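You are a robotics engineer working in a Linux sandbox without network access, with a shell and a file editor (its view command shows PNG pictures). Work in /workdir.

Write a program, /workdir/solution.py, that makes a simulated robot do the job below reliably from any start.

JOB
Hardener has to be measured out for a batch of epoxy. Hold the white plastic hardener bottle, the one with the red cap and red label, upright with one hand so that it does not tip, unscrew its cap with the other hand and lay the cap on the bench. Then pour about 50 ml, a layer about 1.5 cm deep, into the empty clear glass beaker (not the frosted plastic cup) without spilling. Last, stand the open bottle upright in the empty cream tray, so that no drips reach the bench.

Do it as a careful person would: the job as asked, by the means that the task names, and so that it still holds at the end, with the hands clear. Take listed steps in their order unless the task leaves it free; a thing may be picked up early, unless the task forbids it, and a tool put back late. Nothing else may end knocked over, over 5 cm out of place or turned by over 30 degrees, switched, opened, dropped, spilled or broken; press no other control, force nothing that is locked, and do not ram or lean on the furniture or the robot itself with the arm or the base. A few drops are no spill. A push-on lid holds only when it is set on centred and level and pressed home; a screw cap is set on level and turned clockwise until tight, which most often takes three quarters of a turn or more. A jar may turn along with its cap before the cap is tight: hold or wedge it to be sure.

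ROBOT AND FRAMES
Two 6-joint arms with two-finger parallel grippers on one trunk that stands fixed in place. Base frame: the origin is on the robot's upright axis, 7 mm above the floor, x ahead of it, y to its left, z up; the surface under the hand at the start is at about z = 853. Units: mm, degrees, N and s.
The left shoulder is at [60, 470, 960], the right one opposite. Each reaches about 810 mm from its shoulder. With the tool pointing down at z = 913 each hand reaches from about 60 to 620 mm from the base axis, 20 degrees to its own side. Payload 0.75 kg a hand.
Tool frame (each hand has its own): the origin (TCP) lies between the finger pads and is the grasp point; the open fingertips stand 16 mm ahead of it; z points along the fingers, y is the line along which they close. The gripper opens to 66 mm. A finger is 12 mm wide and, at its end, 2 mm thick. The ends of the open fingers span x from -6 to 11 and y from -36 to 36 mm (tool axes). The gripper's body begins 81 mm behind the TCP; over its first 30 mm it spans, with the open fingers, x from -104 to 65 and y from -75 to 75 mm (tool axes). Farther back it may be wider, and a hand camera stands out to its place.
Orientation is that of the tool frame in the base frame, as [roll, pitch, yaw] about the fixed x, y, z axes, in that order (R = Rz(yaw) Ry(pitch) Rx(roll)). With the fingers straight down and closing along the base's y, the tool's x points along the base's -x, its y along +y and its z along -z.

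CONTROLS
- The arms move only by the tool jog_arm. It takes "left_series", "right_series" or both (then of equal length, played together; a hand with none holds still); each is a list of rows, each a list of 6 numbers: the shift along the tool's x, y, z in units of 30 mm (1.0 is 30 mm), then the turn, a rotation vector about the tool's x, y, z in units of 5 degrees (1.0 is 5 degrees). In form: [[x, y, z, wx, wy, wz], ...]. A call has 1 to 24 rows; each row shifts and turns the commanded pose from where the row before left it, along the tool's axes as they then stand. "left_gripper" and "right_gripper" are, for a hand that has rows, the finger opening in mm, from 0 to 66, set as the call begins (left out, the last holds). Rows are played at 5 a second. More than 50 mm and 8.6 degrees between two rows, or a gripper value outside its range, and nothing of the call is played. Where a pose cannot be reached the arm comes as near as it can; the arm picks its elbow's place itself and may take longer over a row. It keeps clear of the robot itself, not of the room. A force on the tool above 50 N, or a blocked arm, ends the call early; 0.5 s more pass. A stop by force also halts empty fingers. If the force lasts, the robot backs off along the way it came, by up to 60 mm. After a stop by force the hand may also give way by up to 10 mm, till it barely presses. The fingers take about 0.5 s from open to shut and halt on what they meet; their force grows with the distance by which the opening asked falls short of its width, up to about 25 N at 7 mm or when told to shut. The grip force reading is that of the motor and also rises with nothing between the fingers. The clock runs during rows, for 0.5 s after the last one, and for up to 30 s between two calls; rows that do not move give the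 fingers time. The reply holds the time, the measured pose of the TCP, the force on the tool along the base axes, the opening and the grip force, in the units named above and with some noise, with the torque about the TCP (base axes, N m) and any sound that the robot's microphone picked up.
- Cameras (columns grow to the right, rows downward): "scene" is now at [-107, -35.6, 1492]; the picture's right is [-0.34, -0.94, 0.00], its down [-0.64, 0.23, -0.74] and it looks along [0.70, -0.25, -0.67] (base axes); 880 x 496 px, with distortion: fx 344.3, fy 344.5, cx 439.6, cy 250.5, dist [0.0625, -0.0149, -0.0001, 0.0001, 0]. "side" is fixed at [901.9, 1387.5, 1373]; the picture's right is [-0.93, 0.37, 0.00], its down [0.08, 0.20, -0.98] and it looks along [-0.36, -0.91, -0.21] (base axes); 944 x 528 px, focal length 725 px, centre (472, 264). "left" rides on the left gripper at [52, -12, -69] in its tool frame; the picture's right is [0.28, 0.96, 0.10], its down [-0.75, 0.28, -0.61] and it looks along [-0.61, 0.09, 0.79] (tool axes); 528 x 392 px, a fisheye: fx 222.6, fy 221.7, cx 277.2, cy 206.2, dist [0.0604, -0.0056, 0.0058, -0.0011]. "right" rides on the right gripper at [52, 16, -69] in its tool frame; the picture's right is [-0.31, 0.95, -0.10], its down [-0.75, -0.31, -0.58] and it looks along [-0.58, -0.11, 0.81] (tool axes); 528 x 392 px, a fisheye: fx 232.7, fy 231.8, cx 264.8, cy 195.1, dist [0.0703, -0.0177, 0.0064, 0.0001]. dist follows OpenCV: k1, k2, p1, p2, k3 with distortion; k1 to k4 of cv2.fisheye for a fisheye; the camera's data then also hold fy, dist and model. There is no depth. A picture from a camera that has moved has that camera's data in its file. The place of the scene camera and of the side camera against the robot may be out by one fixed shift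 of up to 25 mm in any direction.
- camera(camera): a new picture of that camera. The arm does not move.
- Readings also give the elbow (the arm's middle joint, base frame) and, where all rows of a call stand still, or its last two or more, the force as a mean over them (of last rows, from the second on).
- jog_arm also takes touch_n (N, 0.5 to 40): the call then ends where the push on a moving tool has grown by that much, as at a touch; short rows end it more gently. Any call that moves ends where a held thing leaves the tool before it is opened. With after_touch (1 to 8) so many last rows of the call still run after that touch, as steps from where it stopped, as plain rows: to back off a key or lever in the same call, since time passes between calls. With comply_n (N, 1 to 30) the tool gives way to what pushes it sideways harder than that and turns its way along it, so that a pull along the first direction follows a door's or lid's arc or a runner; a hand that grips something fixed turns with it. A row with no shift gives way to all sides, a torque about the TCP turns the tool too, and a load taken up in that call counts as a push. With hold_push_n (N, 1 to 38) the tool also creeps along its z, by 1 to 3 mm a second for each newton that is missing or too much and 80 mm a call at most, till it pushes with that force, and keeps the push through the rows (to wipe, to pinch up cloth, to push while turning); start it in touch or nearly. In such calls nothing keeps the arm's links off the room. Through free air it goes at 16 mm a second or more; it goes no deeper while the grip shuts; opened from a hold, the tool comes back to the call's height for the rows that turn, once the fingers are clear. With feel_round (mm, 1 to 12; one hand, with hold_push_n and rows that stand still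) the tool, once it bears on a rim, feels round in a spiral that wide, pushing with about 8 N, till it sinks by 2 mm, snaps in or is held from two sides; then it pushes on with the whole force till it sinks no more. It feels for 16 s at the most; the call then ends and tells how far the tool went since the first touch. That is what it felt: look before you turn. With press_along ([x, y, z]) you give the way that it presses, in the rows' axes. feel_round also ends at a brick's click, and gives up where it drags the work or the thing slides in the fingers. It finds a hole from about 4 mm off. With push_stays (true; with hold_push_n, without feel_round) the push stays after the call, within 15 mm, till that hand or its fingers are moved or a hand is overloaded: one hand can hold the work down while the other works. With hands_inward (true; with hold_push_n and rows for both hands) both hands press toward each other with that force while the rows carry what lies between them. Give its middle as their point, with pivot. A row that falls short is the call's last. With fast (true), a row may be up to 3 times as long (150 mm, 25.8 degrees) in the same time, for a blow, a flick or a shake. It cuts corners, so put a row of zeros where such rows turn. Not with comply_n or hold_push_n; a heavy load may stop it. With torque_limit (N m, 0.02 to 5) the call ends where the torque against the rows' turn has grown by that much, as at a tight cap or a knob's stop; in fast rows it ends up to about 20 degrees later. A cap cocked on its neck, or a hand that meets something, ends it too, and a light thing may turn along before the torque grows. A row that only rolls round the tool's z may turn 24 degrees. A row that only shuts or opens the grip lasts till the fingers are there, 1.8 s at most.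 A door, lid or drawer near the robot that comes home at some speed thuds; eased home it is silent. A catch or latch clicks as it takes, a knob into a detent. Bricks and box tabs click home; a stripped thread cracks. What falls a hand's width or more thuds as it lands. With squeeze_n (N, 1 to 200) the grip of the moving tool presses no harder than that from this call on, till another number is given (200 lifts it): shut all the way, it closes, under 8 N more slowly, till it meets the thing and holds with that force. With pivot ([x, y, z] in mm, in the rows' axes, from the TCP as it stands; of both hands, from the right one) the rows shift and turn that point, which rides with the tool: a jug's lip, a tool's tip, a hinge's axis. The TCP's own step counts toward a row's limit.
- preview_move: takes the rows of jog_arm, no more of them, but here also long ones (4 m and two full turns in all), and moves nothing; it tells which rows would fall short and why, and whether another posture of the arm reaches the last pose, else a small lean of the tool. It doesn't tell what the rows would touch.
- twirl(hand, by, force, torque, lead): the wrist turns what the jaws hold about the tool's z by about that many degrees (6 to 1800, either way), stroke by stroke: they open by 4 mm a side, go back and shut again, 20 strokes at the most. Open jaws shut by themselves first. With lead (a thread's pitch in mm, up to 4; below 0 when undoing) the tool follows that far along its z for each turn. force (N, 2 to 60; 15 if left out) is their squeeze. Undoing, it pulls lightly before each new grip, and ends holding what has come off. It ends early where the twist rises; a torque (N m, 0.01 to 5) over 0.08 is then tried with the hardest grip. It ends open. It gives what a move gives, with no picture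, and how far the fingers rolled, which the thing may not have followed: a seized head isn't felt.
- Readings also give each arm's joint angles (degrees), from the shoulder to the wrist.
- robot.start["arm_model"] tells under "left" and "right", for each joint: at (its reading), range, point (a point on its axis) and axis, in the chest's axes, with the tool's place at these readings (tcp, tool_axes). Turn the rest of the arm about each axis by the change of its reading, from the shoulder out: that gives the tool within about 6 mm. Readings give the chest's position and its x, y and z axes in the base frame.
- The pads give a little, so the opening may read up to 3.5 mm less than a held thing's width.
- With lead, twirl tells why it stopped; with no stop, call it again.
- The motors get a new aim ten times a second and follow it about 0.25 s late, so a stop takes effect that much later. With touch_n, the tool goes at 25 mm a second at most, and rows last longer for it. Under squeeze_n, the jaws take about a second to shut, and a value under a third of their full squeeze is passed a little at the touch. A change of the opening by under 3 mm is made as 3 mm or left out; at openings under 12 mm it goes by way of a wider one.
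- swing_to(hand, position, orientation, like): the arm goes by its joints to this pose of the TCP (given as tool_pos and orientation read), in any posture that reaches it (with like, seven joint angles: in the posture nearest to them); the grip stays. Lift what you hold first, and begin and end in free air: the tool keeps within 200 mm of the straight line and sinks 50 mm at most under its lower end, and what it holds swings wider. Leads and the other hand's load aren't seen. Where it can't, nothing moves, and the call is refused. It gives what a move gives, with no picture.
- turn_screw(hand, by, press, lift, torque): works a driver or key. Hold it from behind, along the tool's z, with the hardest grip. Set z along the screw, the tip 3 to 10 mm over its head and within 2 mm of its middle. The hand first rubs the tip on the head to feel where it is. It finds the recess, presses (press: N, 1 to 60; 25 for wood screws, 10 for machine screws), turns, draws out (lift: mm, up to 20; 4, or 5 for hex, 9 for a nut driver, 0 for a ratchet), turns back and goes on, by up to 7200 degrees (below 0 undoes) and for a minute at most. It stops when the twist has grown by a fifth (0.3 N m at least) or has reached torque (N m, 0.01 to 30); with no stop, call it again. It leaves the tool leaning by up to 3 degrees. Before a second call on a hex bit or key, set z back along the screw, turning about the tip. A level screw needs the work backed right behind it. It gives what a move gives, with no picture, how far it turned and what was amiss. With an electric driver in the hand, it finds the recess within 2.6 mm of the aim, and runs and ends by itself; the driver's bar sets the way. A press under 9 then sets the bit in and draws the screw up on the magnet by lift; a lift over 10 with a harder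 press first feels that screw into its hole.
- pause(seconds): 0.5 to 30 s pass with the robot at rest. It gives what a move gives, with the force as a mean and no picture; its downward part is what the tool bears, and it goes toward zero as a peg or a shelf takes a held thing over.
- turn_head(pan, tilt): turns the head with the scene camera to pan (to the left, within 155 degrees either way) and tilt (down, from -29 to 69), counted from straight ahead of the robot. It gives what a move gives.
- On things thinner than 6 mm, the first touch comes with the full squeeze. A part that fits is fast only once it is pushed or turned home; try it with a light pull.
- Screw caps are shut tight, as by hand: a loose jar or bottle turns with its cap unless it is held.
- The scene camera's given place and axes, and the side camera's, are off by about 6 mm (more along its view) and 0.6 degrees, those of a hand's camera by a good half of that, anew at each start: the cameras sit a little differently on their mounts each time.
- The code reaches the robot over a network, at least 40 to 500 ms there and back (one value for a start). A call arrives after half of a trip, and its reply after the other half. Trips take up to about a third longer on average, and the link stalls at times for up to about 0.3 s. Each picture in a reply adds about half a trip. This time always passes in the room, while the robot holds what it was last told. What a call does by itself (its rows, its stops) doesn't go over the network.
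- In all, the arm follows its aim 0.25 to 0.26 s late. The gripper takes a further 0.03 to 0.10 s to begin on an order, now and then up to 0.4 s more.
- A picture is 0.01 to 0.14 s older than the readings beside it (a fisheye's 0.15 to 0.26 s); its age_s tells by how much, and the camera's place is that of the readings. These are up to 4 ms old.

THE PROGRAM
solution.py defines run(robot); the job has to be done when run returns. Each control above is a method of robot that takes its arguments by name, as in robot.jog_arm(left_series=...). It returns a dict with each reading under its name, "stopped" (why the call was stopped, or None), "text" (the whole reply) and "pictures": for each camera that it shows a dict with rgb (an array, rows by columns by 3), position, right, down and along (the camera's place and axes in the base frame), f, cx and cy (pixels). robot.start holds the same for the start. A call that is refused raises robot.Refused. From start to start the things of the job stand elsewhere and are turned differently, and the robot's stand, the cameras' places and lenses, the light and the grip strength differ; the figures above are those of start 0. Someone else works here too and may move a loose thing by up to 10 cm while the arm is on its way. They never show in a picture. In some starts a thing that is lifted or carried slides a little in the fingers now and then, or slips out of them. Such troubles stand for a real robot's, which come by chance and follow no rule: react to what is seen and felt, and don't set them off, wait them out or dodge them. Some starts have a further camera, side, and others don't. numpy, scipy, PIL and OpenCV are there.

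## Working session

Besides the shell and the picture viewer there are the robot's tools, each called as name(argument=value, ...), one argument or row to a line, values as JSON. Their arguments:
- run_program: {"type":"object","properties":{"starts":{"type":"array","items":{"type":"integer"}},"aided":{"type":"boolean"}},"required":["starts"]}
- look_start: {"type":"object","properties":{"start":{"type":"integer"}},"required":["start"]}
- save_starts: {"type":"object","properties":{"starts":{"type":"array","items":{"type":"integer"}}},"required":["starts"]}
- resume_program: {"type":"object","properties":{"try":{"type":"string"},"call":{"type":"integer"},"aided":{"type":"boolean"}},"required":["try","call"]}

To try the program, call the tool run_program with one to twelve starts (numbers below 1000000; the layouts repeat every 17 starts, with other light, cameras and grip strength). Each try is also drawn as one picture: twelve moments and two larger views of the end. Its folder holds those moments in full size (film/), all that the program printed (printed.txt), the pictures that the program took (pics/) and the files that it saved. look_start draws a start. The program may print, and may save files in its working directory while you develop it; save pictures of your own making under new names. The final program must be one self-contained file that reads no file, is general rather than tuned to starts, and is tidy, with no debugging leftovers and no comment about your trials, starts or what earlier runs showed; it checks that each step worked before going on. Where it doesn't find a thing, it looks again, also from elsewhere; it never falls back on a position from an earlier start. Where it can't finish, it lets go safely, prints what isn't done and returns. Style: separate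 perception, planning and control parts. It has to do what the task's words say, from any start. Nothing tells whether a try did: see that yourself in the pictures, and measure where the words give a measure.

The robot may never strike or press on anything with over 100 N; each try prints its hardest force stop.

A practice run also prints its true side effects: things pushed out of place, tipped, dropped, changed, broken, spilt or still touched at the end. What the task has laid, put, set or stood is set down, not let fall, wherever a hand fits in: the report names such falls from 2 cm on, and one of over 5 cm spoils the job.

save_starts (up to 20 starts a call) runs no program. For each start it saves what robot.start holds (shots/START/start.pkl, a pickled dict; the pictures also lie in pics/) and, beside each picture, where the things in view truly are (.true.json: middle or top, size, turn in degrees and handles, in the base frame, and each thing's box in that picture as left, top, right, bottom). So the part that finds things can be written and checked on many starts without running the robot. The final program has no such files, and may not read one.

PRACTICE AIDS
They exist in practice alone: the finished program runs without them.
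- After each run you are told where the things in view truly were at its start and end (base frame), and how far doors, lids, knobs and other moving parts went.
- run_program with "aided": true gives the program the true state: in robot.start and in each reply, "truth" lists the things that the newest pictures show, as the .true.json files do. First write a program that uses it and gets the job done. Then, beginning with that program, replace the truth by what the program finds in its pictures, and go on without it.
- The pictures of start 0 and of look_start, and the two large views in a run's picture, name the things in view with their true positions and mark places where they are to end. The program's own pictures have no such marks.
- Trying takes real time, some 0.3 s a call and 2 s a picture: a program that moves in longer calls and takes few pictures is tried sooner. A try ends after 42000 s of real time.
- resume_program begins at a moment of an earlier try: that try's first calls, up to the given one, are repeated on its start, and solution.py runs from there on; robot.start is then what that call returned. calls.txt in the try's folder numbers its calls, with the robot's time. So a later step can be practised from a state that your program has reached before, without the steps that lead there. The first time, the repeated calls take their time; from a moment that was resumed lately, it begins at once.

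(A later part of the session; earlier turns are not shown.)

```bash
cd /workdir/dev; cat p20_find.py p30_plan.py
```

```text
def grid(reach, step):
    """Level offsets that cover a square."""
    line = np.arange(-reach, reach + step / 2, step)
    return np.stack(np.meshgrid(line, line, [0.0]), -1).reshape(-1, 3)


# Tests on a pixel's warmth, tint and brightness, each as a log ratio to that of the bench.

def is_wood(warmth, tint, brightness):
    return (np.where(warmth > 0, warmth / 0.33, warmth / 0.15) ** 2 + (tint / 0.08) ** 2 + (brightness / 0.75) ** 2) < 1


def is_see_through(warmth, tint, brightness):
    return (warmth > -0.25) & (abs(tint) < 0.12) & (abs(brightness + 0.25) < 0.45)


def is_pale(warmth, tint, brightness):
    return (warmth < -0.15) & (abs(tint) < 0.15) & (brightness > -0.15)


def is_red(warmth, tint, brightness):
    return (warmth > 0.1) & (tint > 0.25) & (brightness > -1.1)


@dataclass
class Thing:
    name: str
    shape: callable
    solid: np.ndarray
    colour: callable   # a test that the pixels of its core pass
    core: np.ndarray
    oblong: bool = False
    pose: Pose = None  # of the middle of its foot; None while it does not stand at a known place

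    @property
    def freedom(self):
        return np.diag([3.0, 3.0, 0, 0, 0, 3.0])[[0, 1, 5] if self.oblong else [0, 1]]

    def in_sight(self, view):
        return float(view.shows(view.project(self.pose.outward(self.solid))).mean())


class Bench:
    """What the head camera has shown: the things of the job, the bare wood and the room that other things take."""

    CELL, CORNER, SIZE = 6.0, np.array([80.0, -660.0, 0.0]), (140, 230, 66)

    def __init__(self):
        self.height = 858.0
        self.bottle = Thing("bottle", bottle_outline, np.vstack([BODY_SOLID, NECK_SOLID]), is_pale,
                            lathe(((5, 15), (25, 15), (80, 8))))
        self.beaker = Thing("beaker", beaker_outline, BEAKER_SOLID, is_see_through, lathe(((10, 20), (35, 20), (60, 20))))
        self.tray = Thing("tray", tray_outline, TRAY_SOLID, is_pale, grid(45, 9) * [1.5, 1, 0] + 10 * UP, oblong=True)
        self.cap = Thing("cap", cap_outline, CAP_SOLID, is_red, circle(8, 10))
        self.cells = np.stack(np.meshgrid(*map(np.arange, self.SIZE[:2]), [0], indexing="ij"), -1)[:, :, 0] * self.CELL + self.CORNER
        self.bare = np.zeros(self.SIZE[:2], bool)
        self.relief = np.zeros(self.SIZE[:2], np.float32)
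        self._room = self._gaps = None

    @property
    def middle(self):
        return np.array([480.0, 30.0, self.height])

    @property
    def things(self):
        return [thing for thing in (self.bottle, self.beaker, self.tray, self.cap) if thing.pose]

    def tones(self, view):
        """Warmth, tint and brightness of every pixel, relative to the bench."""
        tones = np.log(blur(view.rgb, 0.8) + 8) @ np.float32([[1, 0, -1], [0.5, -1, 0.5], [1 / 3] * 3]).T
        pixels = view.project(self.middle + grid(120, 6) * [1, 2.5, 0])
        return np.moveaxis(tones - np.median(pick(tones, pixels[view.shows(pixels)]), axis=0), -1, 0)

    def mask_robot(self, view, balls):
        """Mark the dark pixels near these balls as hidden."""
        warmth, _, brightness = self.tones(view)
        view.hidden = widen(view.cover_balls(balls, 25) & (warmth < -0.15) & (brightness < -0.2), 3)

    def confirms(self, view, thing, fit, support=0.48, in_sight=0.4):
        pixels = view.project(fit.pose.outward(thing.core))
        colour = pick(thing.colour(*self.tones(view)), pixels[view.shows(pixels)])
        return fit.support > support and len(colour) > in_sight * len(pixels) and colour.mean() > 0.55

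    def search(self, view, thing, middle, reach, depth=0.0):
        """Search a square of the bench for a thing; depth is the doubt about its distance from the camera."""
        colour = thing.colour(*self.tones(view))
        offsets, found = grid(50, 5 if thing.oblong else 10 / 3), []
        for place in middle + grid(100 * np.ceil(reach / 100 - 0.5), 100):
            for heading in np.arange(0, 180, 7.5) if thing.oblong else [0]:
                pose = Pose(place, turn([0, 0, heading]))
                points, normals, kinds = place_outline(view, thing.shape, pose, whole=True)
                score = view.edge_match(kinds, view.project(points + offsets[:, None]), normals, 1.5 if thing.oblong else 1).mean(1)
                score *= 0.2 + pick(colour, view.project(pose.outward(thing.core[::5]) + offsets[:, None])).mean(1)
                found.append((score.max(), pose.shifted(offsets[score.argmax()])))
        fits = []
        for _, pose in sorted(found, key=lambda entry: -entry[0])[:5]:
            along = np.r_[depth * unit(pose.place - view.pose.place), 0, 0, 0]
            fits.append(fit_pose(view, thing.shape, pose, np.vstack([thing.freedom, along])))
        dbg('  search', thing.name, [(round(f.support, 2), f.pose.place.round().tolist(), bool(self.confirms(view, thing, f))) for f in fits])
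        return max((fit for fit in fits if self.confirms(view, thing, fit)), key=lambda fit: fit.support, default=None)

    def discover(self, view):
        """Find the things of the job, and by their size in the picture the bench's height. Tells if all were found."""
        things = (self.bottle, self.tray, self.beaker)
        fits = [self.search(view, thing, self.middle, 450, depth=20) for thing in things]
        if not all(fits):
            return False
        self.height = float(np.average([fit.pose.place[2] for fit in fits], weights=(2, 2, 1)))
        for thing, fit in zip(things, fits):
            ray = fit.pose.outward(thing.solid.mean(0)) - view.pose.place
            guess = fit.pose.shifted(ray * (self.height - fit.pose.place[2]) / ray[2])
            thing.pose = fit_pose(view, thing.shape, guess, thing.freedom).pose
        return True

    def track(self, view, thing):
        """Find a thing again. Tells how far it has moved, or None if it is not to be seen."""
        fit = fit_pose(view, thing.shape, thing.pose, thing.freedom)
        if not self.confirms(view, thing, fit, 0.42, 0.15) or np.linalg.norm(fit.steps) > 1.5:
            dbg('  track doubt', thing.name, round(fit.support, 2), fit.steps, 'sight', round(thing.in_sight(view), 2))
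            fit = self.search(view, thing, thing.pose.place, 150)
        if not fit:
            return None
        dbg('  track', thing.name, round(fit.support, 2), fit.pose.place - thing.pose.place, 'sight', round(thing.in_sight(view), 2))
        moved = float(np.linalg.norm(fit.pose.place - thing.pose.place))
        if moved > 2.5:
            thing.pose = fit.pose
        return moved

    def chart(self, view, covered):
        """Map the bare wood, and how high anything else may stand on each cell; covered cells stay as they were."""
        tones = self.tones(view)
        known = view.cover(*(thing.pose.outward(thing.solid) for thing in self.things), margin=4)
        foreign = cv2.morphologyEx(np.uint8(~is_wood(*tones)), cv2.MORPH_OPEN, disc(1))
        foreign = (cv2.morphologyEx(foreign, cv2.MORPH_CLOSE, disc(2)) > 0) & ~known
        pixels = view.project(self.cells + self.height * UP)
        seen = view.shows(pixels) & ~pick(covered, pixels)
        self.bare = np.where(seen, pick(~foreign & ~known & (tones[2] > -0.45), pixels), self.bare)
        labels = ndimage.label(cv2.erode(np.uint8(self.bare), disc(2)))[0]
        largest = labels == np.argmax(np.bincount(labels.ravel(), minlength=2)[1:]) + 1
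        top = cv2.fillConvexPoly(np.zeros(labels.shape, np.uint8), cv2.convexHull(cv2.findNonZero(np.uint8(largest))), 1)
        self.bare &= widen(top, 2)
        rising = np.maximum.accumulate(top > 0)
        self.relief[~rising] = 0
        for height in np.arange(0, self.SIZE[2], 0.5) * self.CELL:
            pixels = view.project(self.cells[rising] + (self.height + height) * UP)
            seen = view.shows(pixels) & ~pick(covered, pixels)
            going = seen & pick(foreign, pixels)
            self.relief[rising] = np.where(seen & ~going, height, np.maximum(self.relief[rising], height))
            rising[rising] = going
        self._room = self._gaps = None

    def footprint(self, thing):
        corners = (thing.pose.outward(thing.solid) - self.CORNER)[:, 1::-1] / self.CELL
        return cv2.fillConvexPoly(np.zeros(self.SIZE[:2], np.uint8), cv2.convexHull(np.round(corners).astype(np.int32)), 1) > 0

    def room(self, places):
        """The distance from places on the bench to the nearest cell that is neither bare nor under the bottle."""
        if self._room is None:
            free = self.bare | widen(self.footprint(self.bottle), 2) if self.bottle.pose else self.bare
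            self._room = ndimage.distance_transform_edt(free) * self.CELL
        return pick(self._room, (places - self.CORNER)[..., 1::-1] / self.CELL)

    def gaps(self, balls):
        """The distance from balls to all that stands on the bench, the bottle aside. Bulky things may have handles."""
        if self._gaps is None:
            relief = cv2.dilate(self.relief, disc(1))
            for thing in self.things:
                if thing is not self.bottle:
                    relief = np.maximum(relief, self.footprint(thing) * thing.solid[:, 2].max())
            heights = np.arange(self.SIZE[2]) * self.CELL
            bulky = cv2.morphologyEx(np.uint8(self.relief > 200), cv2.MORPH_OPEN, np.ones((3, 20), np.uint8))
            taken = (heights < relief[..., None]) | (widen(bulky, 7)[..., None] & (heights > 130))
            self._gaps = np.float32(ndimage.distance_transform_edt(~taken) * self.CELL)
        index = (balls[:, :3] - self.CORNER - self.height * UP) / self.CELL
        return ndimage.map_coordinates(self._gaps, index.T, order=1, mode="nearest") - balls[:, 3]


class Gauge:
    """Measures the hardener that has come into the beaker since a first picture, from the same viewpoint."""

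    STEP = 0.25

    def __init__(self, view, beaker):
        self.view, self.foot = view, beaker.place
        self.facing = bearing(view.pose.place - beaker.place)
        self.heights = np.arange(-14, 50, self.STEP)

    def wall(self, change, foot, side):
        """The change of colour up the near (side 0) or far (side 180) wall."""
        arc = BEAKER_BORE * np.array([level(self.facing + side + a) for a in range(-50, 51, 4)])
        return sample(change, self.view.project(foot + arc + self.heights[:, None, None] * UP)).mean(1)

    def depth(self, view):
        change = np.log((blur(view.rgb, 0.6) + 8) / (blur(self.view.rgb, 0.6) + 8))
        inner, outer = (self.view.cover(self.foot + lathe(((-4 - m, BEAKER_RADIUS + m), (20, BEAKER_RADIUS + m)))) for m in (6, 18))
        change -= np.median(change[outer & ~inner], axis=0)
        amber = change @ np.float32([0.5, 0, -1])
        wet = cv2.morphologyEx(np.uint8(inner & (amber > 0.12) & (change[..., 0] - change[..., 2] > 0.08)), cv2.MORPH_OPEN, disc(1))
        share = wet.sum() / self.view.cover(self.foot + circle(0, BEAKER_BORE)).sum()
        if share < 0.7:
            return 2.5 * share if share > 0.03 else 0.0
        across = level(self.facing + 90)
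        middle, step = self.view.project(self.foot + 4 * UP), self.view.project(self.foot + 4 * UP + across)
        foot = self.foot + across * ((np.argwhere(wet).mean(0)[::-1] - middle) @ (step - middle)) / ((step - middle) ** 2).sum()
        near, far = self.wall(amber, foot, 0), self.wall(-change.mean(2), foot, 180)
        bottom = np.argmax(near > 0.12)
        fading = -ndimage.gaussian_filter1d(near + far, 0.75 / self.STEP, order=1)
        top = bottom + np.argmax(fading[bottom:])
        dbg('     gauge share %.2f side %.1f bottom %.2f near %.2f far %.2f peak %.2f' % (share, (foot - self.foot) @ across, self.heights[bottom], *[self.STEP * np.argmax(-ndimage.gaussian_filter1d(p, 2, order=1)[bottom:]) for p in (near, far)], near.max()))
        return float((top - bottom) * self.STEP)


# ======================================================================================
# Planning
# ======================================================================================

PARKED = {"left": Pose([250, 400, 1130], hand_axes(-55, 75)), "right": Pose([250, -400, 1130], hand_axes(55, 75))}
GRIP_HEIGHT, GRIP_DIP = 82.0, 10.0
APPROACH = ((85, 140), (85, 5), (55, 0), (25, 0), (0, 0))  # (back, up) on the way to the grip on the bottle
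RETREAT = ((20, 25), (40, 85), (70, 150))
STROKE = 90.0         # of the hand that unscrews
CAP_LIFT = 36.0       # takes the cap clear of the neck
STATION_RISE = 75.0   # the bottle comes to the beaker this far above where it pours
DRY_RISE = 22.0       # and stays this far above it until the lower finger has swung clear of the rim
DRY_TILT, AIM_TILT, LAST_TILT = 45.0, 60.0, 103.0
TRAY_HOVER = 45.0
WATCH_RISE = 150.0


def body_grip(place, heading):
    """The hand on the body of a bottle that stands at a place."""
    return Pose(place + GRIP_HEIGHT * UP + 3 * level(heading), hand_axes(heading, GRIP_DIP))


def drawn_back(pose, back, up):
    return pose.shifted(up * UP - back * level(bearing(pose.z)))


def cap_grip(place, heading, dip=90.0):
    """The hand on the cap of a bottle that stands at a place."""
    axes = hand_axes(heading, dip)
    return Pose(place + (CAP_TOP - 6.5) * UP - 9 * axes[:, 2], axes)


def backed_off(pose, distance):
    return pose.shifted(-distance * pose.z)


def rolled(pose, angle):
    return pose @ Pose(axes=turn([0, 0, angle]))


def standing(held, place, axes):
    """The pose of a hand, near the given axes, that has what it holds upright at a place."""
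    axes = turn_between(axes @ held.z, UP) @ axes
    return Pose(place - axes @ held.place, axes)


def pouring_station(held, beaker, axes):
    """The pose from which a mere roll of the hand brings the bottle's lip over the middle of the beaker."""
    bottle = rolled(Pose(axes=axes), 85) @ held
    lip = bottle.outward((BOTTLE_HEIGHT + 4) * UP) + MOUTH_RADIUS * unit(bottle.z * bottle.z[2] - UP)
    return Pose(beaker + (BEAKER_HEIGHT + 36) * UP - lip, axes)


def shortfall(value, wanted, scale):
    return float(np.sum(np.square(np.clip(wanted - value, 0, None) / scale)))


def cheapest(options, what):
    """The best of (cost, plan) options."""
    cost, plan = min(options, key=lambda option: option[0], default=(np.inf, None))
    dbg('  plan', what, round(cost, 1))
    if cost == np.inf:
        raise Trouble(f"there is no free way {what}")
    return plan


class Planner:
    """Chooses places, grips and ways that the arms reach with ease and that keep them clear of everything."""

    def __init__(self, bench, left, right):
        self.bench, self.left, self.right = bench, left, right

    def strains(self, arm, poses, load=NO_BALLS, others=NO_BALLS, sights=NO_BALLS, twist=0.0):
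        """How badly each of a sequence of poses suits an arm. The load is in the tool frame."""
        costs = []
        for pose in poses:
            joints = arm.joints_for(pose, twist)
            if joints is None:
                return np.array([np.inf])
            twist, own = joints[3], arm.balls(joints)
            balls = np.vstack([own, pose.carry(load)])
            gaps = np.minimum(self.bench.gaps(balls), gaps_between(balls, others))
            if gaps.min() < -12:
                return np.array([np.inf])
            costs.append(shortfall(gaps, 28, 9) + shortfall(gaps.min(), 8, 2)
                         + shortfall(gaps_between(own, sights).min(), 0, 12)
                         + shortfall(joints[2] - arm.kinematics.crook, 48, 8) + shortfall(abs(joints[4]), 20, 7)
                         + shortfall(abs(joints[:, None] - arm.kinematics.limits), 10, 3))
        return np.array(costs)

    def outward(self, arm, place):
        return bearing(place - arm.kinematics.shoulder)

    def free_places(self, near, room):
        """Places with that much bare wood around them, the nearest first."""
        places = near * [1, 1, 0] + self.bench.height * UP + grid(360, 20)
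        places = places[self.bench.room(places) > room]
        return places[np.argsort(np.linalg.norm(places - near, axis=1))]

    def route(self, arm, goal, held, load, others=NO_BALLS, onward=()):
        """The cost and the corners of the best way to carry a thing: up, across, perhaps by a bend, and down."""
        def raised(pose, height):
            return pose.shifted(max(0.0, self.bench.height + height - (pose @ held).place[2]) * UP)

        start = arm.pose
        best, across = (np.inf, None), level(bearing(goal.place - start.place) + 90)
        ways = product((30, 75, 125, 175), (30, 75, 125, 175), (0, -90, 90), (0.5, 0.1, 0.9))
        for effort, (first, last, bend, share) in sorted(((w[0] + w[1] + abs(w[2])) / 100 + abs(w[3] - 0.5), w) for w in ways):
            if effort > best[0]:
                break
            begin, end = raised(start, first), raised(goal, last)
            middle = Pose((begin.place + end.place) / 2 + bend * across, between(begin, end, share).axes)
            corners = [start, begin, middle, end, goal]
            way = through(corners, 40)
            cost = effort + self.strains(arm, [*way, *onward], held.carry(load), others, twist=arm.joints[3])[:len(way)].sum() / 4
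            best = min(best, (cost, corners), key=lambda option: option[0])
        return best

    def hold_options(self, place):
        for swerve in range(-40, 41, 10):
            grip = body_grip(place, self.outward(self.left, place) + swerve)
            poses = [drawn_back(grip, *step) for step in APPROACH[:2] + ((0, 0), (0, 30))]
            yield self.strains(self.left, poses).max() + (swerve / 30) ** 2, grip

    def unscrew_options(self, place, others):
        for swerve in range(-150, 61, 30):
            grip = cap_grip(place, self.outward(self.right, place) + swerve)
            poses = [backed_off(grip, CAP_LIFT)] + [rolled(grip, -share * STROKE) for share in (0, 0.5, 1)]
            yield self.strains(self.right, poses, others=others).max() + ((swerve + 45) / 150) ** 2, grip

    def workplace(self):
        """Where both hands can work on the bottle: where it stands, unless another place is clearly better."""
        here, options = self.bench.bottle.pose.place, [(np.inf, None)]
        for place in [here, *self.free_places(here, 64)]:
            effort = 0 if place is here else 4 + np.linalg.norm(place - here) / 100
            if effort > min(cost for cost, _ in options):
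                break
            above = backed_off(cap_grip(place, self.outward(self.right, place)), CAP_LIFT)
            effort += self.strains(self.right, [above]).max()
            if effort < np.inf:
                options.append((effort + min(cost for cost, _ in self.hold_options(place)), place))
        return cheapest(options, "to work on the bottle")

    def hold(self):
        return cheapest(self.hold_options(self.bench.bottle.pose.place), "to hold the bottle")

    def unscrewing(self):
        return cheapest(self.unscrew_options(self.bench.bottle.pose.place, self.left.balls()), "to the cap")

    def fetching(self, place):
        """The grip on the cap that takes the closed bottle to a place, and the pose that sets it down there."""
        here, options = self.bench.bottle.pose.place, []
        for dip, swerve in product(range(90, 39, -10), (0, -25, 25)):
            grips = [cap_grip(spot, self.outward(self.right, spot) + swerve, dip) for spot in (here, place)]
            poses = [pose for grip in grips for pose in (backed_off(grip, CAP_LIFT), grip, grip.shifted(30 * UP))]
            options.append((self.strains(self.right, poses).max() + (90 - dip) / 15 + abs(swerve) / 25, grips))
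        return cheapest(options, "to move the bottle")

    def cap_route(self, held):
        """The way from over the bottle to a free place for the cap."""
        arm, bottle, options = self.right, self.bench.bottle.pose, [(np.inf, None)]
        others = np.vstack([self.left.balls(), bottle.carry(BOTTLE_BALLS)]) + [0, 0, 0, 12]
        for place in self.free_places(bottle.place, 45):
            effort = np.linalg.norm(place - bottle.place) / 100
            if effort > min(cost for cost, _ in options):
                break
            effort += shortfall(self.bench.room(place), 75, 12)
            effort += shortfall(np.linalg.norm(place - self.bench.beaker.pose.place), 240, 60)
            for swerve in (0, -45, -90):
                goal = standing(held, place, turn([0, 0, swerve]) @ arm.pose.axes)
                poses = [goal.shifted(height * UP) for height in (170, 85, 0)]
                options.append((effort - swerve / 200 + self.strains(arm, poses, others=others).max(), goal))
        goal = cheapest(options, "to lay the cap down")
        return cheapest([self.route(arm, goal, held, CAP_BALLS, others - [0, 0, 0, 12])], "to carry the cap")

    def sight_lines(self, eye, targets):
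        """Balls along the lines from the head camera to (x, y, z, radius) targets."""
        return np.vstack([np.linspace(target, [*eye, 0], 30)[1:18] for target in targets])

    def pouring(self, held, eye):
        """The way of the bottle to the beaker, and the pose from which the other hand's camera watches the level."""
        arm, beaker, load, options = self.left, self.bench.beaker.pose.place, held.carry(BOTTLE_BALLS), []
        sights = self.sight_lines(eye, [[*beaker + BEAKER_HEIGHT * UP, 30], [*beaker + (BEAKER_HEIGHT + 60) * UP, 25]])
        for swerve in range(-60, 61, 10):
            axes = standing(held, beaker, hand_axes(self.outward(arm, beaker) + swerve, GRIP_DIP)).axes
            station = pouring_station(held, beaker, axes)
            poses = [rolled(station.shifted(rise * UP), tilt) for rise, tilt in (
                (STATION_RISE, 0), (STATION_RISE, DRY_TILT), (DRY_RISE, DRY_TILT), (0, AIM_TILT), (0, 80), (0, LAST_TILT))]
            options.append((self.strains(arm, poses, load).mean() + self.strains(arm, poses[:4], sights=sights).mean() * 2, poses))
        routes = []
        for cost, poses in sorted(options, key=lambda option: option[0])[:4]:
            effort, corners = self.route(arm, poses[0], held, BOTTLE_BALLS, onward=poses)
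            routes.append((cost + effort, (corners, poses)))
        corners, poses = cheapest(routes, "to the beaker")
        others = np.vstack([pose.carry(np.vstack([HAND_BALLS, load])) for pose in poses])
        options = []
        for swerve, dip, distance in product(range(-60, 61, 15), (40, 50, 60), (110, 140, 180)):
            heading = self.outward(self.right, beaker) + swerve
            watch = Pose(beaker + 48 * UP - distance * level(heading), hand_axes(heading, dip))
            poses = [watch.shifted(share * WATCH_RISE * UP) for share in (1, 0.5, 0)]
            cost = self.strains(self.right, poses, others=others).max() + self.strains(self.right, [watch], sights=sights).max()
            cost += shortfall(self.bench.room(beaker - 85 * level(heading)), 20, 10)
            options.append((cost + distance / 25 + abs(swerve) / 60 + abs(dip - 50) / 15, watch))
        return corners, cheapest(options, "to watch the beaker")

    def tray_route(self, held):
        """The way of the bottle to just above its place in the tray."""
        arm, options = self.left, []
        for x, y, swerve in product((-30, -15, 0, 15, 30), (-9, 0, 9), range(-60, 61, 10)):
            place = self.bench.tray.pose.outward([x, y, 0])
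            grip = standing(held, place + 2 * UP, hand_axes(self.outward(arm, place) + swerve, GRIP_DIP))
            hover = grip.shifted(TRAY_HOVER * UP)
            cost = self.strains(arm, [hover, grip], held.carry(BOTTLE_BALLS[2:])).max()
            retreat = [drawn_back(grip, *step) for step in RETREAT]
            options.append((cost + self.strains(arm, retreat).mean() + (x / 20) ** 2 + (y / 5) ** 2, hover))
        routes = []
        for cost, hover in sorted(options, key=lambda option: option[0])[:6]:
            effort, corners = self.route(arm, hover, held, BOTTLE_BALLS)
            routes.append((cost + effort, corners))
        return cheapest(routes, "to the tray")
```

```bash
cd /workdir/dev; cat p50_control.py p60_job.py
```

```text
# ======================================================================================
# Control
# ======================================================================================

JOINT_PLAY = np.array([0.13, 0.8, 0.33, 0.1, 0.15, 0.2])  # a joint trails its aim by this much when it turns
STILL = [0.0] * 6


class Rig:
    """The robot with its newest readings."""

    def __init__(self, robot):
        self.robot, self.readings = robot, robot.start

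    def do(self, control, **arguments):
        self.readings = getattr(self.robot, control)(**arguments)
        return self.readings

    def picture(self, camera):
        return self.robot.camera(camera=camera)["pictures"][camera]


class Arm:
    """One arm, driven in the frame in which the things are located.

    The hand does not lie where the motors report it. Its camera tells the errors: an offset for each
    joint, a shift of the whole arm, and a small remainder that holds near the place of the last look.
    """

    def __init__(self, rig, hand):
        self.rig, self.hand = rig, hand
        self.kinematics = Kinematics(rig.robot.start, hand)
        self.errors = np.zeros(9)
        self.doubt = np.diag([0.8, 1.0, 1.5, 3.0, 3.0, 3.0, 12.0, 12.0, 12.0])  # rows of likely errors
        self.remainder = Pose()
        self.mount = Pose()  # from the camera's stated seat on the hand to its true one
        self.aim = self.reading
        self.sag = np.zeros(6)
        self.sense = np.zeros(6)  # the way in which each joint turned last

    def read(self, name):
        return self.rig.readings[f"{self.hand}_{name}"]

    @property
    def reading(self):
        return Pose(self.read("tool_pos"), Rotation.from_euler("xyz", self.read("orientation"), degrees=True).as_matrix())

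    @property
    def joints(self):
        coarse = np.array(self.read("joint angles"))[Kinematics.USED] * self.kinematics.signs
        fine = self.kinematics.joints(self.reading, coarse[3])
        return fine if fine is not None and abs(fine - coarse).max() < 3 else coarse

    @property
    def pose(self):
        return self.remainder @ self.pose_with(self.errors)

    @property
    def width(self):
        return self.read("gripper_width")

    def pose_with(self, errors):
        return self.kinematics.pose(self.joints + errors[:6]).shifted(errors[6:])

    def joints_for(self, pose, twist=0.0):
        joints = self.kinematics.joints((self.remainder.inverse() @ pose).shifted(-self.errors[6:]), twist)
        return None if joints is None else joints - self.errors[:6]

    def balls(self, joints=None):
        balls = self.kinematics.balls((self.joints if joints is None else joints) + self.errors[:6])
        return (self.remainder @ Pose(self.errors[6:])).carry(balls)

    def calibrate_camera(self, picture):
        """Find the camera's true seat from the open fingers in its picture."""
        view = View(picture, self.reading.inverse())
        fit = fit_pose(view, finger_outline, Pose(), np.diag([3.5] * 3 + [0.3] * 3), view.pose.place, 4)
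        if fit.support > 0.55:
            self.mount = fit.pose.inverse()
        return fit.support > 0.55

    def look(self):
        return View(self.rig.picture(self.hand), self.pose @ self.mount @ self.reading.inverse())

    def freedom(self):
        """The shifts and turns of the tool that its likely errors cause."""
        tool = self.pose_with(self.errors)
        moved = [self.pose_with(self.errors + 0.01 * row) for row in self.doubt]
        rows = [100 * np.r_[m.place - tool.place, turn_vector(m.axes @ tool.axes.T)] for m in moved]
        return np.vstack([rows, np.diag([2.0] * 3 + [0.6] * 3)])

    def learn(self, fit, tool, limit):
        """Take a fit as telling that the tool is at a pose, unless it is weak or moves the tool beyond a limit."""
        dbg('  learn', self.hand, round(fit.support, 2), 'moved', tool.place - self.pose.place, turn_vector(tool.axes @ self.pose.axes.T), 'chi', round(np.linalg.norm(fit.steps), 1))
        if fit.support < 0.3 or np.linalg.norm(tool.place - self.pose.place) > limit:
            return False
        self.errors = self.errors + fit.steps[:9] @ self.doubt
        self.doubt = np.linalg.cholesky(fit.covariance[:9, :9]).T @ self.doubt
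        self.remainder = tool @ self.pose_with(self.errors).inverse()
        return True

    def register(self, things, limit):
        """Look at things that stand at known places, and learn from it where the hand is."""
        tool = self.pose_with(self.errors)
        view = View(self.rig.picture(self.hand), tool @ self.mount @ self.reading.inverse())
        fit = fit_pose(view, together(things), Pose(), -self.freedom(), tool.place, 4)
        return self.learn(fit, fit.pose.inverse() @ tool, limit)

    def observe(self, view, shape, held, limit):
        """Learn where the hand is from how another camera shows what it holds."""
        tool = self.pose_with(self.errors)
        fit = fit_pose(view, shape, tool @ held, np.vstack([self.freedom(), 3 * np.eye(3, 6)]), tool.place, 4)
        return self.learn(fit, fit.pose @ held.inverse(), limit)

    def inspect(self, shape, held):
        """The pose, in the tool frame, at which the hand's own camera shows what it holds."""
        view = View(self.rig.picture(self.hand), self.mount @ self.reading.inverse())
        fit = fit_pose(view, shape, held, np.diag([4.0, 0.7, 2.5, 0, 2.0, 1.0]), np.zeros(3), 3)
        dbg('  inspect', round(fit.support, 2), fit.pose.outward(GRIP_HEIGHT * UP), fit.pose.z * 57.3, 'steps', fit.steps)
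        return fit.pose if fit.support > 0.3 else held

    def jog(self, rows, **options):
        return self.rig.do("jog_arm", **{f"{self.hand}_series": rows}, **options)

    def grip(self, opening, squeeze=200):
        self.jog([STILL] * 4, **{f"{self.hand}_gripper": float(opening)}, squeeze_n=squeeze)

    def holds(self, diameter):
        return diameter - 9 < self.width < diameter + 2

    def roll(self, angle, pace, rise=0.0):
        """Turn the last joint alone, by pace degrees a row, while the tool backs off by rise."""
        count = max(1, int(np.ceil(abs(angle) / pace)))
        stopped = self.jog([[0, 0, -rise / count / 30, 0, 0, angle / count / 5]] * count)["stopped"]
        self.aim = rolled(backed_off(self.aim, rise), angle)
        self.sense[5] = np.sign(angle)
        if stopped:
            self.resume()
            raise Trouble(f"the {self.hand} hand was stopped: {stopped}")

    def swing(self, goal):
        """Go by the joints, through free air."""
        joints = self.joints_for(goal)
        if joints is None:
            raise Trouble(f"the {self.hand} arm cannot reach {np.round(goal.place)}")
        self.sense = np.sign(joints - self.joints)
        self.aim = self.kinematics.pose(joints + self.sag)
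        self.rig.do("swing_to", hand=self.hand, position=self.aim.place.tolist(),
                    orientation=Rotation.from_matrix(self.aim.axes).as_euler("xyz", degrees=True).tolist(),
                    like=np.insert(joints * self.kinematics.signs, 2, 0).tolist())

    def follow(self, path, learn=True, **options):
        """Lead the tool through poses, one a row, with each joint's lag allowed for. Tells why it stopped early."""
        joints, rows, aim, sense, travel = self.joints, [], self.aim, self.sense, np.zeros(6)
        for pose in path:
            following = self.joints_for(pose, joints[3])
            if following is None:
                raise Trouble(f"the {self.hand} arm cannot reach {np.round(pose.place)}")
            step = following - joints
            travel = np.where(step * travel > 0, travel + step, step)
            sense = np.where(abs(travel) > 0.08, np.sign(travel), sense)
            joints, last, aim = following, aim, self.kinematics.pose(following + self.sag + sense * JOINT_PLAY)
            rows += rows_between(last, aim)
        rows.append(STILL)
        for first in range(0, len(rows), 24):
            stopped = self.jog(rows[first:first + 24], **options)["stopped"]
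            if stopped:
                self.resume()
                return stopped
        self.aim, self.sense = aim, sense
        if learn:
            self.sag = np.clip(self.sag + joints - self.joints, -4, 4)
        return None

    def resume(self):
        """Take up the aim again after the robot has moved or stopped by itself."""
        self.aim = self.kinematics.pose(self.joints + self.sag + self.sense * JOINT_PLAY)

    def move(self, *corners, pace=20.0):
        stopped = self.follow(through([self.pose, *corners], pace))
        if stopped:
            raise Trouble(f"the {self.hand} hand was stopped: {stopped}")

    def settle(self, goal, pace=10.0, tolerance=1.5):
        for _ in range(4):
            self.move(goal, pace=pace)
            if np.linalg.norm(self.pose.place - goal.place) < tolerance:
                break
        dbg('  settle', self.hand, _, self.pose.place - goal.place, turn_vector(self.pose.axes @ goal.axes.T), 'q', self.joints)

    def set_down(self, goal):
        """Lower the hand to about a pose, in short steps, until what it holds bears on the surface."""
        self.settle(goal.shifted(26 * UP), tolerance=3)
        self.move(goal.shifted(12 * UP), pace=5)
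        for height in np.arange(9, -20, -2.5):
            aim = goal.shifted(height * UP)
            stopped = self.follow([aim], learn=False)
            dbg('     down', height, self.pose.place - aim.place, self.read('force'))
            if stopped or self.pose.place[2] - aim.place[2] > 4:
                self.follow([self.pose], learn=False)
                return
        raise Trouble(f"the {self.hand} hand met no surface")


def rows_between(start, end):
    rows = []
    for pose in straight(start, end, 33):
        step = start.inverse() @ pose
        rows.append(np.r_[step.place / 30, turn_vector(step.axes) / 5].tolist())
        start = pose
    return rows




# ======================================================================================
# The job
# ======================================================================================

HEAD_VIEWS = ((0, 48), (22, 52), (-22, 52), (0, 62))  # (pan, tilt)
WANTED_DEPTH = 15.0
THREAD_PITCH = 3.0


class Job:
    """The steps of the job. After a setback the hands back off, look again and go on from what is done."""

    def __init__(self, robot):
        self.rig, self.bench = Rig(robot), Bench()
        self.left, self.right = Arm(self.rig, "left"), Arm(self.rig, "right")
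        self.planner = Planner(self.bench, self.left, self.right)
        self.held = None      # the bottle's pose in the left hand
        self.carried = None   # the cap or the closed bottle in the right hand, as balls in its tool frame
        self.eye = None       # the head camera's place
        self.depth = 0.0      # of the hardener in the beaker
        self.opened = self.in_tray = False

    # ---- Looking

    def look(self):
        view = View(self.rig.picture("scene"))
        self.bench.mask_robot(view, np.vstack([self.left.balls(), self.right.balls()]))
        self.eye = view.pose.place
        return view

    def loads(self):
        """Balls around what the hands have lifted."""
        lifted = self.held and not self.bench.bottle.pose
        return np.vstack([(self.left.pose @ self.held).carry(BOTTLE_BALLS) if lifted else NO_BALLS,
                          NO_BALLS if self.carried is None else self.right.pose.carry(self.carried)])

    def chart(self, view):
        self.bench.chart(view, view.cover_balls(np.vstack([self.left.balls(), self.right.balls(), self.loads()]), 35))

    def survey(self):
        """Find the things, and learn where the hands are in relation to them."""
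        for arm in (self.left, self.right):
            calibrated = arm.calibrate_camera(self.rig.picture(arm.hand))
            arm.swing(PARKED[arm.hand])
            if not calibrated:
                arm.calibrate_camera(self.rig.picture(arm.hand))
        for pan, tilt in HEAD_VIEWS:
            self.rig.do("turn_head", pan=pan, tilt=tilt)
            view = self.look()
            if self.bench.discover(view):
                self.chart(view)
                for arm in (self.left, self.right):
                    arm.register(self.bench.things, 60)
                return
        raise Trouble("the bottle, the beaker and the tray are not all to be seen")

    def review(self, needed=None):
        """Look at everything again, from elsewhere too if the needed thing does not show. Tells if anything moved."""
        changed = False
        for pan, tilt in HEAD_VIEWS[1:] + HEAD_VIEWS[:1]:
            view = self.look()
            view.hidden |= view.cover_balls(self.loads(), 10)
            moves = {thing.name: self.bench.track(view, thing) for thing in self.bench.things}
            changed |= any(moved and moved > 10 for moved in moves.values())
            self.chart(view)
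            if not needed or moves[needed.name] is not None:
                return changed
            self.rig.do("turn_head", pan=pan, tilt=tilt)
        raise Trouble(f"the {needed.name} is not to be seen")

    def expect_no_change(self, needed=None):
        if self.review(needed):
            raise Trouble("something on the bench has been moved")

    def home_in(self, arm, limit):
        if not arm.register([self.bench.bottle], limit):
            raise Trouble(f"the {arm.hand} hand does not see the bottle where it stood")

    # ---- Opening

    def reach_cap(self, grip):
        arm, hover = self.right, backed_off(grip, CAP_LIFT)
        arm.swing(hover.shifted(45 * UP - 50 * level(self.planner.outward(arm, grip.place))))
        self.expect_no_change()
        arm.register(self.bench.things, 35)
        for pose, limit in ((hover, 20), (backed_off(grip, 20), 8), (grip, 8)):
            arm.settle(pose)
            self.home_in(arm, limit)
        if np.linalg.norm(arm.pose.place - grip.place) > 1.5:
            arm.settle(grip)

    def pinch_cap(self):
        self.right.grip(0)
        if not self.right.holds(2 * CAP_RADIUS):
            raise Trouble("the right hand has missed the cap")

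    def move_bottle(self, place):
        """Take the closed bottle by its cap to where both hands reach it."""
        arm, bottle = self.right, self.bench.bottle
        grip, goal = self.planner.fetching(place)
        self.reach_cap(grip)
        arm.grip(0, 6)
        self.pinch_cap()
        held = arm.pose.inverse() @ bottle.pose
        goal = standing(held, place, goal.axes)
        corners = cheapest([self.planner.route(arm, goal, held, BOTTLE_BALLS)], "to carry the bottle")
        try:
            arm.move(corners[1], pace=8)
            dbg('lifted', *truth())
            arm.move(*corners[2:-1], pace=15)
            arm.set_down(goal)
        finally:
            bottle.pose = Pose([*(arm.pose @ held).place[:2], self.bench.height])
        dbg('set', *truth())
        self.withdraw_right()
        self.review(bottle)
        dbg('moved', *truth())

    def hold_bottle(self):
        arm, bottle = self.left, self.bench.bottle
        place = self.planner.workplace()
        if np.linalg.norm(place - bottle.pose.place) > 1:
            dbg('relocate', bottle.pose.place, place)
            self.move_bottle(place)
        grip = self.planner.hold()
        above, *stops, _ = (drawn_back(grip, *step) for step in APPROACH)
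        arm.swing(Pose(drawn_back(above, 60, 10).place, hand_axes(bearing(grip.z), 50)))
        arm.register(self.bench.things, 35)
        arm.swing(above)
        self.expect_no_change()
        for pose, limit in zip(stops, (22, 10, 8)):
            arm.settle(pose, tolerance=limit / 6)
            self.home_in(arm, limit)
        arm.settle(stops[-1])
        arm.move(grip, pace=8)
        self.home_in(arm, 8)
        dbg('pre', *truth())
        arm.grip(0, 6)
        arm.grip(0)
        if not arm.holds(2 * BOTTLE_RADIUS):
            raise Trouble("the left hand has missed the bottle")
        self.held = arm.inspect(bottle.shape, arm.pose.inverse() @ bottle.pose)
        dbg('held', arm.width, *truth())

    def unscrew(self):
        arm = self.right
        self.reach_cap(self.planner.unscrewing())
        for stroke in range(6):
            if stroke:
                arm.grip(2 * CAP_RADIUS + 12)
                arm.roll(STROKE, 22.5)
            self.pinch_cap()
            arm.roll(-STROKE, 15, rise=THREAD_PITCH * STROKE / 360 if stroke < 4 else 0)
            dbg('stroke', arm.width, *truth())
        seat, holder = arm.pose, self.left.pose
        arm.move(seat.shifted(14 * UP), pace=3)
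        dbg('test lift', arm.pose.place - seat.place, self.left.pose.place - holder.place, arm.width, *truth())
        if not arm.holds(2 * CAP_RADIUS):
            raise Trouble("the cap has stayed on the bottle")
        if (arm.pose.place - seat.place - self.left.pose.place + holder.place)[2] < 9:
            arm.move(seat, pace=5)
            raise Trouble("the cap is not loose yet")
        arm.move(seat.shifted((CAP_LIFT - 3) * UP), pace=8)
        self.lay_cap(seat.inverse() @ Pose(seat.outward(10 * UP) - 8 * UP))

    def lay_cap(self, held):
        arm, bench = self.right, self.bench
        corners = self.planner.cap_route(held)
        arm.move(*corners[1:-1])
        arm.set_down(corners[-1])
        bench.cap.pose = Pose([*(arm.pose @ held).place[:2], bench.height])
        bench.bottle.shape = partial(bottle_outline, capped=False)
        self.opened = True
        dbg('cap down', *truth())
        self.withdraw_right()

    # ---- Pouring

    def carry(self, corners):
        """Take the bottle along a way in the left hand, and see how it lies in the fingers then."""
        self.bench.bottle.pose = None
        self.left.move(corners[1], pace=8)
        self.left.move(*corners[2:], pace=14)
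        self.held = self.left.inspect(self.bench.bottle.shape, self.held)
        dbg('carried', (self.left.pose @ self.held).outward(74 * UP), self.left.pose.place - corners[-1].place, self.left.joints, *truth())

    def aim_mouth(self, axes, tilt):
        """Put the hand where the lip will be over the middle of the beaker, as the head camera shows the two."""
        arm, bench = self.left, self.bench
        for _ in range(3):
            self.expect_no_change()
            self.held = arm.inspect(bench.bottle.shape, self.held)
            arm.observe(self.look(), bench.bottle.shape, self.held, 25)
            goal = rolled(pouring_station(self.held, bench.beaker.pose.place, axes), tilt)
            dbg('aim', arm.pose.place - goal.place, 'rel', (arm.pose @ self.held).outward(74 * UP) - bench.beaker.pose.place, *truth())
            if np.linalg.norm(arm.pose.place - goal.place) < 5:
                return
            arm.settle(goal, pace=5, tolerance=3)

    def dose(self, gauge, axes):
        """Tilt the bottle by small steps, for a flow that slows as the layer nears its depth, and tilt it back."""
        tilt, before, history = DRY_TILT, self.depth, []
        while tilt < LAST_TILT:
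            now, self.depth = self.rig.readings["time_s"], before + gauge.depth(self.right.look())
            then, earlier = next(((t, d) for t, d in reversed(history) if t < now - 1.5), (now - 1.5, before))
            history.append((now, self.depth))
            rise = max(0.0, self.depth - earlier) / (now - then)
            dbg('   dose', now, tilt, round(self.left.joints[5], 2), round(self.depth, 2), round(rise, 2))
            if self.depth + 1.5 * rise > WANTED_DEPTH:
                break
            if self.depth == before and tilt == AIM_TILT:
                self.aim_mouth(axes, tilt)
            wanted = np.clip((WANTED_DEPTH - self.depth) / 8, 0.35, 1.0)
            step = 5 if tilt < AIM_TILT and self.depth == before else 1.5 if self.depth == before else 0.6 if rise < wanted else 0
            self.left.roll(step, 2.5)
            tilt += step
        self.left.roll(-24, 8)
        self.rig.do("pause", seconds=2)
        self.depth = before + gauge.depth(self.right.look())
        dbg('POURED', self.depth, tilt)

    def pour(self):
        arm, bench = self.left, self.bench
        self.review()
        corners, watch = self.planner.pouring(self.held, self.eye)
        self.carry(corners)
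        self.right.swing(watch.shifted(WATCH_RISE * UP))
        self.expect_no_change(bench.beaker)
        self.right.register(bench.things, 20)
        self.right.settle(watch, pace=20, tolerance=3)
        axes = corners[-1].axes
        arm.roll(DRY_TILT, 4)
        arm.observe(self.look(), bench.bottle.shape, self.held, 30)
        arm.settle(rolled(pouring_station(self.held, bench.beaker.pose.place + DRY_RISE * UP, axes), DRY_TILT), tolerance=3)
        self.dose(Gauge(self.right.look(), bench.beaker.pose), axes)
        self.withdraw_right()
        self.right_bottle()

    def right_bottle(self):
        """Lift the tilted bottle clear of the beaker and turn it upright."""
        arm = self.left
        arm.move(arm.pose.shifted(STATION_RISE * UP), pace=12)
        axis, up = self.held.z, UP @ arm.pose.axes
        arm.roll((bearing(up) - bearing(axis) + 180) % 360 - 180, 5)

    # ---- Putting away

    def stand_in_tray(self):
        arm, bench = self.left, self.bench
        self.review()
        corners = self.planner.tray_route(self.held)
        place = (corners[-1] @ self.held).place - TRAY_HOVER * UP
        self.carry(corners)
        self.expect_no_change(bench.tray)
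        arm.observe(self.look(), bench.bottle.shape, self.held, 25)
        arm.set_down(standing(self.held, place, corners[-1].axes))
        dbg('in tray', bench.tray.pose.inward(place), *truth())
        self.release_bottle()
        self.review(bench.bottle)
        self.in_tray = bool(np.all(abs(bench.tray.pose.inward(bench.bottle.pose.place)[:2]) < TRAY_HALF - BOTTLE_RADIUS + 3))
        dbg('end', bench.tray.pose.inward(bench.bottle.pose.place), *truth())

    def release_bottle(self):
        self.bench.bottle.pose = Pose([*(self.left.pose @ self.held).place[:2], self.bench.height])
        self.held = None
        self.withdraw_left()

    def withdraw_left(self):
        arm = self.left
        if np.linalg.norm(arm.pose.place - PARKED["left"].place) > 80:
            arm.grip(OPEN)
            if arm.pose.place[2] < self.bench.height + 200:
                arm.move(*(drawn_back(arm.pose, *step) for step in RETREAT), pace=10)
            arm.swing(PARKED["left"])

    def withdraw_right(self):
        arm = self.right
        if np.linalg.norm(arm.pose.place - PARKED["right"].place) > 80:
            arm.grip(OPEN)
            clear = backed_off(arm.pose, 25)
            clear = clear.shifted(max(0.0, self.bench.height + 185 - clear.place[2]) * UP)
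            if arm.pose.place[2] < self.bench.height + 200:
                arm.move(clear, clear.shifted(45 * UP - 50 * level(self.planner.outward(arm, clear.place))), pace=14)
            arm.swing(PARKED["right"])

    def work(self):
        if not self.bench.tray.pose:
            self.survey()
            dbg('#', checkpoint(self), *truth())
        if not self.held:
            self.hold_bottle()
            dbg('#', checkpoint(self))
        if not self.opened:
            self.unscrew()
            dbg('#', checkpoint(self))
        if self.depth < WANTED_DEPTH - 2:
            self.pour()
            dbg('#', checkpoint(self))
        self.stand_in_tray()


def run(robot):
    job = Job(robot)
    dbg('#', restore(job))
    job.work()
```

```bash
cd /workdir/dev; cat x_common.py rec.py dv.py mont.py t4.py
```

```text
def truth():
    T=REC.truth
    if not T: return []
    out=['| T']
    b=T.get('hardener bottle'); c=T.get('hardener bottle cap'); k=T.get('lab beaker'); y=T.get('finished tray')
    if b: out+=['b',b['centre'],'yaw',b['yaw'],'tilt',b['tilt'],'foot',b['foot_top_z'][0]]
    if c: out+=['cap',c['centre'],c['yaw'],c['tilt']]
    if b and k and b['tilt']>20: out+=['rel',np.array(b['centre'])-[*k['centre'][:2],k['foot_top_z'][0]]+2*level(k['yaw'])]
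    if b and y:
        p=Pose([*y['centre'][:2],y['foot_top_z'][0]],turn([0,0,y['yaw']])).inward(b['centre'])-[0,0,74]
        if abs(p).max()<80: out+=['intray',p]
    return out
def _enc(v):
    if isinstance(v,Pose): return ('POSE',v.place,v.axes)
    return v
def _dec(v):
    return Pose(v[1],v[2]) if isinstance(v,tuple) and len(v)==3 and isinstance(v[0],str) and v[0]=='POSE' else v
def _objs(job): b=job.bench; return [job,job.left,job.right,b,b.bottle,b.beaker,b.tray,b.cap]
def checkpoint(job):
    import zlib,base64
    st=[{k:_enc(v) for k,v in o.__dict__.items() if not k.startswith('_') and k not in('cells','solid','core') and (v is None or isinstance(v,(Pose,np.ndarray,float,int,bool,np.bool_)))} for o in _objs(job)]
    n=len(REC.log)-1+globals().get('BASE',0)
    open(f'state{n}.py','w').write(f'\nBASE={n}\nSTATE='+repr(base64.b64encode(zlib.compress(pickle.dumps(st))))+'\n')
    return f'STATE {n} t={job.rig.readings["time_s"]}'
def restore(job):
    import zlib,base64
    if 'STATE' in globals():
        for o,s in zip(_objs(job),pickle.loads(zlib.decompress(base64.b64decode(STATE)))):
            for k,v in s.items(): setattr(o,k,_dec(v))
        if job.opened: job.bench.bottle.shape=partial(bottle_outline,capped=False)


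# ---- development recorder ----
import builtins, pickle, traceback
_L = open('dev.txt', 'w')
def dbg(*a): builtins.print(*a, file=_L, flush=True)
np.set_printoptions(precision=1, suppress=True, linewidth=200)
class Rec:
    def __init__(s, r): s._r = r; s.start = r.start; s.Refused = r.Refused; s.log = [('start', {}, s.pack(r.start))]; s.truth = {}; s.note(r.start)
    def pack(s, r):
        r = dict(r); r['pictures'] = {c: dict(p, rgb=cv2.imencode('.png', p['rgb'])[1]) for c, p in r.get('pictures', {}).items()}; return r
    def note(s, r): s.truth.update({t['name']: t for t in r.get('truth') or []})
    def __getattr__(s, name):
        def f(**k):
            r = getattr(s._r, name)(**k); s.log.append((name, k, s.pack(r))); s.note(r)
            if r.get('stopped'): dbg('  STOP', len(s.log) - 1, name, r['stopped'])
            for key in r:
                if 'sound' in key or 'heard' in key: dbg('  SOUND', len(s.log) - 1, r[key])
            return r
        return f
_run = run
def run(robot):
    global REC
    REC = Rec(robot)
    try: _run(REC)
    except BaseException: dbg(traceback.format_exc()); raise
    finally: pickle.dump(REC.log, open('log.pkl', 'wb'))
import sys,glob,pickle,json,os,time
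sys.path.insert(0,'/workdir/dev')
for _f in sorted(glob.glob('/workdir/dev/p[0-9][0-9]_*.py')): exec(compile(open(_f).read(),_f,'exec'))
from mont import mont
np.set_printoptions(precision=1,suppress=True,linewidth=200)
def tool(r,h): return Pose(r[h+'_tool_pos'],Rotation.from_euler('xyz',r[h+'_orientation'],degrees=True).as_matrix())
def truth_of(r): return {t['name']:t for t in r['truth']}
def tpose(t): return Pose([*t['centre'][:2],t['foot_top_z'][0]],turn([0,0,t['yaw']]))
def overlay(view,items,S=2,crop=None,text=None):
    im=cv2.resize(view.rgb.astype(np.uint8)[...,::-1],None,fx=S,fy=S,interpolation=cv2.INTER_CUBIC); allp=[]
    for shape,pose in items:
        P,N,K=place_outline(view,shape,pose); px=(view.project(P)+0.5)*S-0.5; allp.append(px)
        for p,n,k in zip(px,N,K):
            cv2.circle(im,tuple(np.round(p*16).astype(int)),16,[(0,255,0),(255,0,0),(255,0,255),(0,255,255)][k],-1,cv2.LINE_AA,4)
    if crop is not None and len(np.vstack(allp)):
        a=np.vstack(allp); c=(a.min(0)+a.max(0))/2; h=int((a.max(0)-a.min(0)).max()/2+crop*S)
        im=cv2.getRectSubPix(im,(2*h,2*h),(float(c[0]),float(c[1])))
    if text: cv2.putText(im,text,(5,int(im.shape[0]/16)),0,im.shape[0]/600,(0,255,0),max(1,im.shape[0]//350))
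    return im
def load(run):
    log=pickle.load(open(glob.glob(f'/workdir/runs/{run}/log.pkl')[-1],'rb'))
    for n,a,r in log:
        for p in r.get('pictures',{}).values(): p['rgb']=cv2.imdecode(p['rgb'],1)
    return log
def all_truth(log):
    T={}
    for n,a,r in log: T.update({t['name']:t for t in r.get('truth') or []})
    return T
dbg=print
def restore(arms,state):
    for a,s in zip(arms,state):
        for k,v in s.items(): setattr(a,k,Pose(*v) if isinstance(getattr(a,k),Pose) else np.array(v))
import sys,glob,cv2,numpy as np
# usage: mont.py cols width out files...
def mont(ims,cols,w,out):
    h=max(int(i.shape[0]*w/i.shape[1]) for i in ims)
    rows=(len(ims)+cols-1)//cols
    W=np.zeros((rows*h,cols*w,3),np.uint8)
    for i,im in enumerate(ims):
        im=cv2.resize(im,(w,int(im.shape[0]*w/im.shape[1])),interpolation=cv2.INTER_AREA if im.shape[1]>w else cv2.INTER_CUBIC)
        W[i//cols*h:i//cols*h+im.shape[0],i%cols*w:i%cols*w+w]=im
    cv2.imwrite(out,W)
if __name__=='__main__':
    ims=[]
    for f in sys.argv[4:]:
        im=cv2.imread(f); cv2.putText(im,f.split('/')[-1][:-4],(5,18),0,0.6,(0,255,0),2); ims.append(im)
    mont(ims,int(sys.argv[1]),int(sys.argv[2]),sys.argv[3])
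from dv import *
import dv
msgs=[]
dv.dbg=lambda *a: msgs.append(a)
S=[int(a) for a in sys.argv[1:]] or range(19,36)
def setq(rig,arm,pose):
    q=arm.joints_for(pose); p=arm.kinematics.pose(q); h=arm.hand
    rig.readings=dict(rig.readings); rig.readings[h+'_tool_pos']=p.place; rig.readings[h+'_orientation']=Rotation.from_matrix(p.axes).as_euler('xyz',degrees=True); rig.readings[h+'_joint angles']=np.insert(q*arm.kinematics.signs,2,0)
for s in S:
    log=load(f'00[89]_start{s}'); T=all_truth(log); t0=time.time(); msgs.clear()
    class Rb:
        start=log[0][2]
        def camera(camera): return log[4+['scene','left','right'].index(camera)][2]
    J=Job(Rb); L,R,B,P=J.left,J.right,J.bench,J.planner
    for a in (L,R): a.calibrate_camera(Rb.start['pictures'][a.hand])
    J.rig.readings=log[3][2]; v=J.look(); B.discover(v); J.chart(v)
    for a in (L,R): a.register(B.things,60)
    reg=[(m[2],m[4].round().tolist(),m[-1]) for m in msgs if m[0]=='  learn']; msgs.clear()
    try:
        out=''
        w=P.workplace(); out+=f'move {(w-B.bottle.pose.place)[:2]}'
        if w is not B.bottle.pose.place:
            g=P.fetching(w); out+=f' dip {90-angle_between(g[0].z,-UP):.0f}'; setq(J.rig,R,g[0]); c=cheapest([P.route(R,g[1],g[0].inverse()@B.bottle.pose,BOTTLE_BALLS)],'x'); B.bottle.pose=Pose(w); B._room=None
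        g=P.hold(); setq(J.rig,L,g); held=g.inverse()@B.bottle.pose; out+=f' hold {bearing(g.z)-P.outward(L,w):.0f}'
        u=P.unscrewing(); u=rolled(u,-90); hc=u.inverse()@Pose(w+136*UP); setq(J.rig,R,u.shifted(33*UP))
        c=P.cap_route(hc); B.cap.pose=c[-1]@hc; B._gaps=None; out+=f' cap {(B.cap.pose.place-w)[:2].round()}'
        c,wa=P.pouring(held,J.eye); k=B.beaker.pose.place; out+=f' pour hd {bearing(c[-1].z):.0f} h {c[1].place[2]-c[0].place[2]:.0f} watch {bearing(wa.z):.0f} {90-angle_between(wa.z,-UP):.0f} {np.linalg.norm((wa.place-k)[:2]):.0f}'
        setq(J.rig,L,c[-1]); c=P.tray_route(held); out+=f' tray hd {bearing(c[-1].z):.0f} {B.tray.pose.inward((c[-1]@held).place)[:2].round()}'
    except Trouble as e: out+=' TROUBLE '+str(e)
    print(s,[(r[0],float(r[2])) for r in reg],out,[float(m[2]) for m in msgs if m[0]=='  plan'],round(time.time()-t0),flush=True)
```

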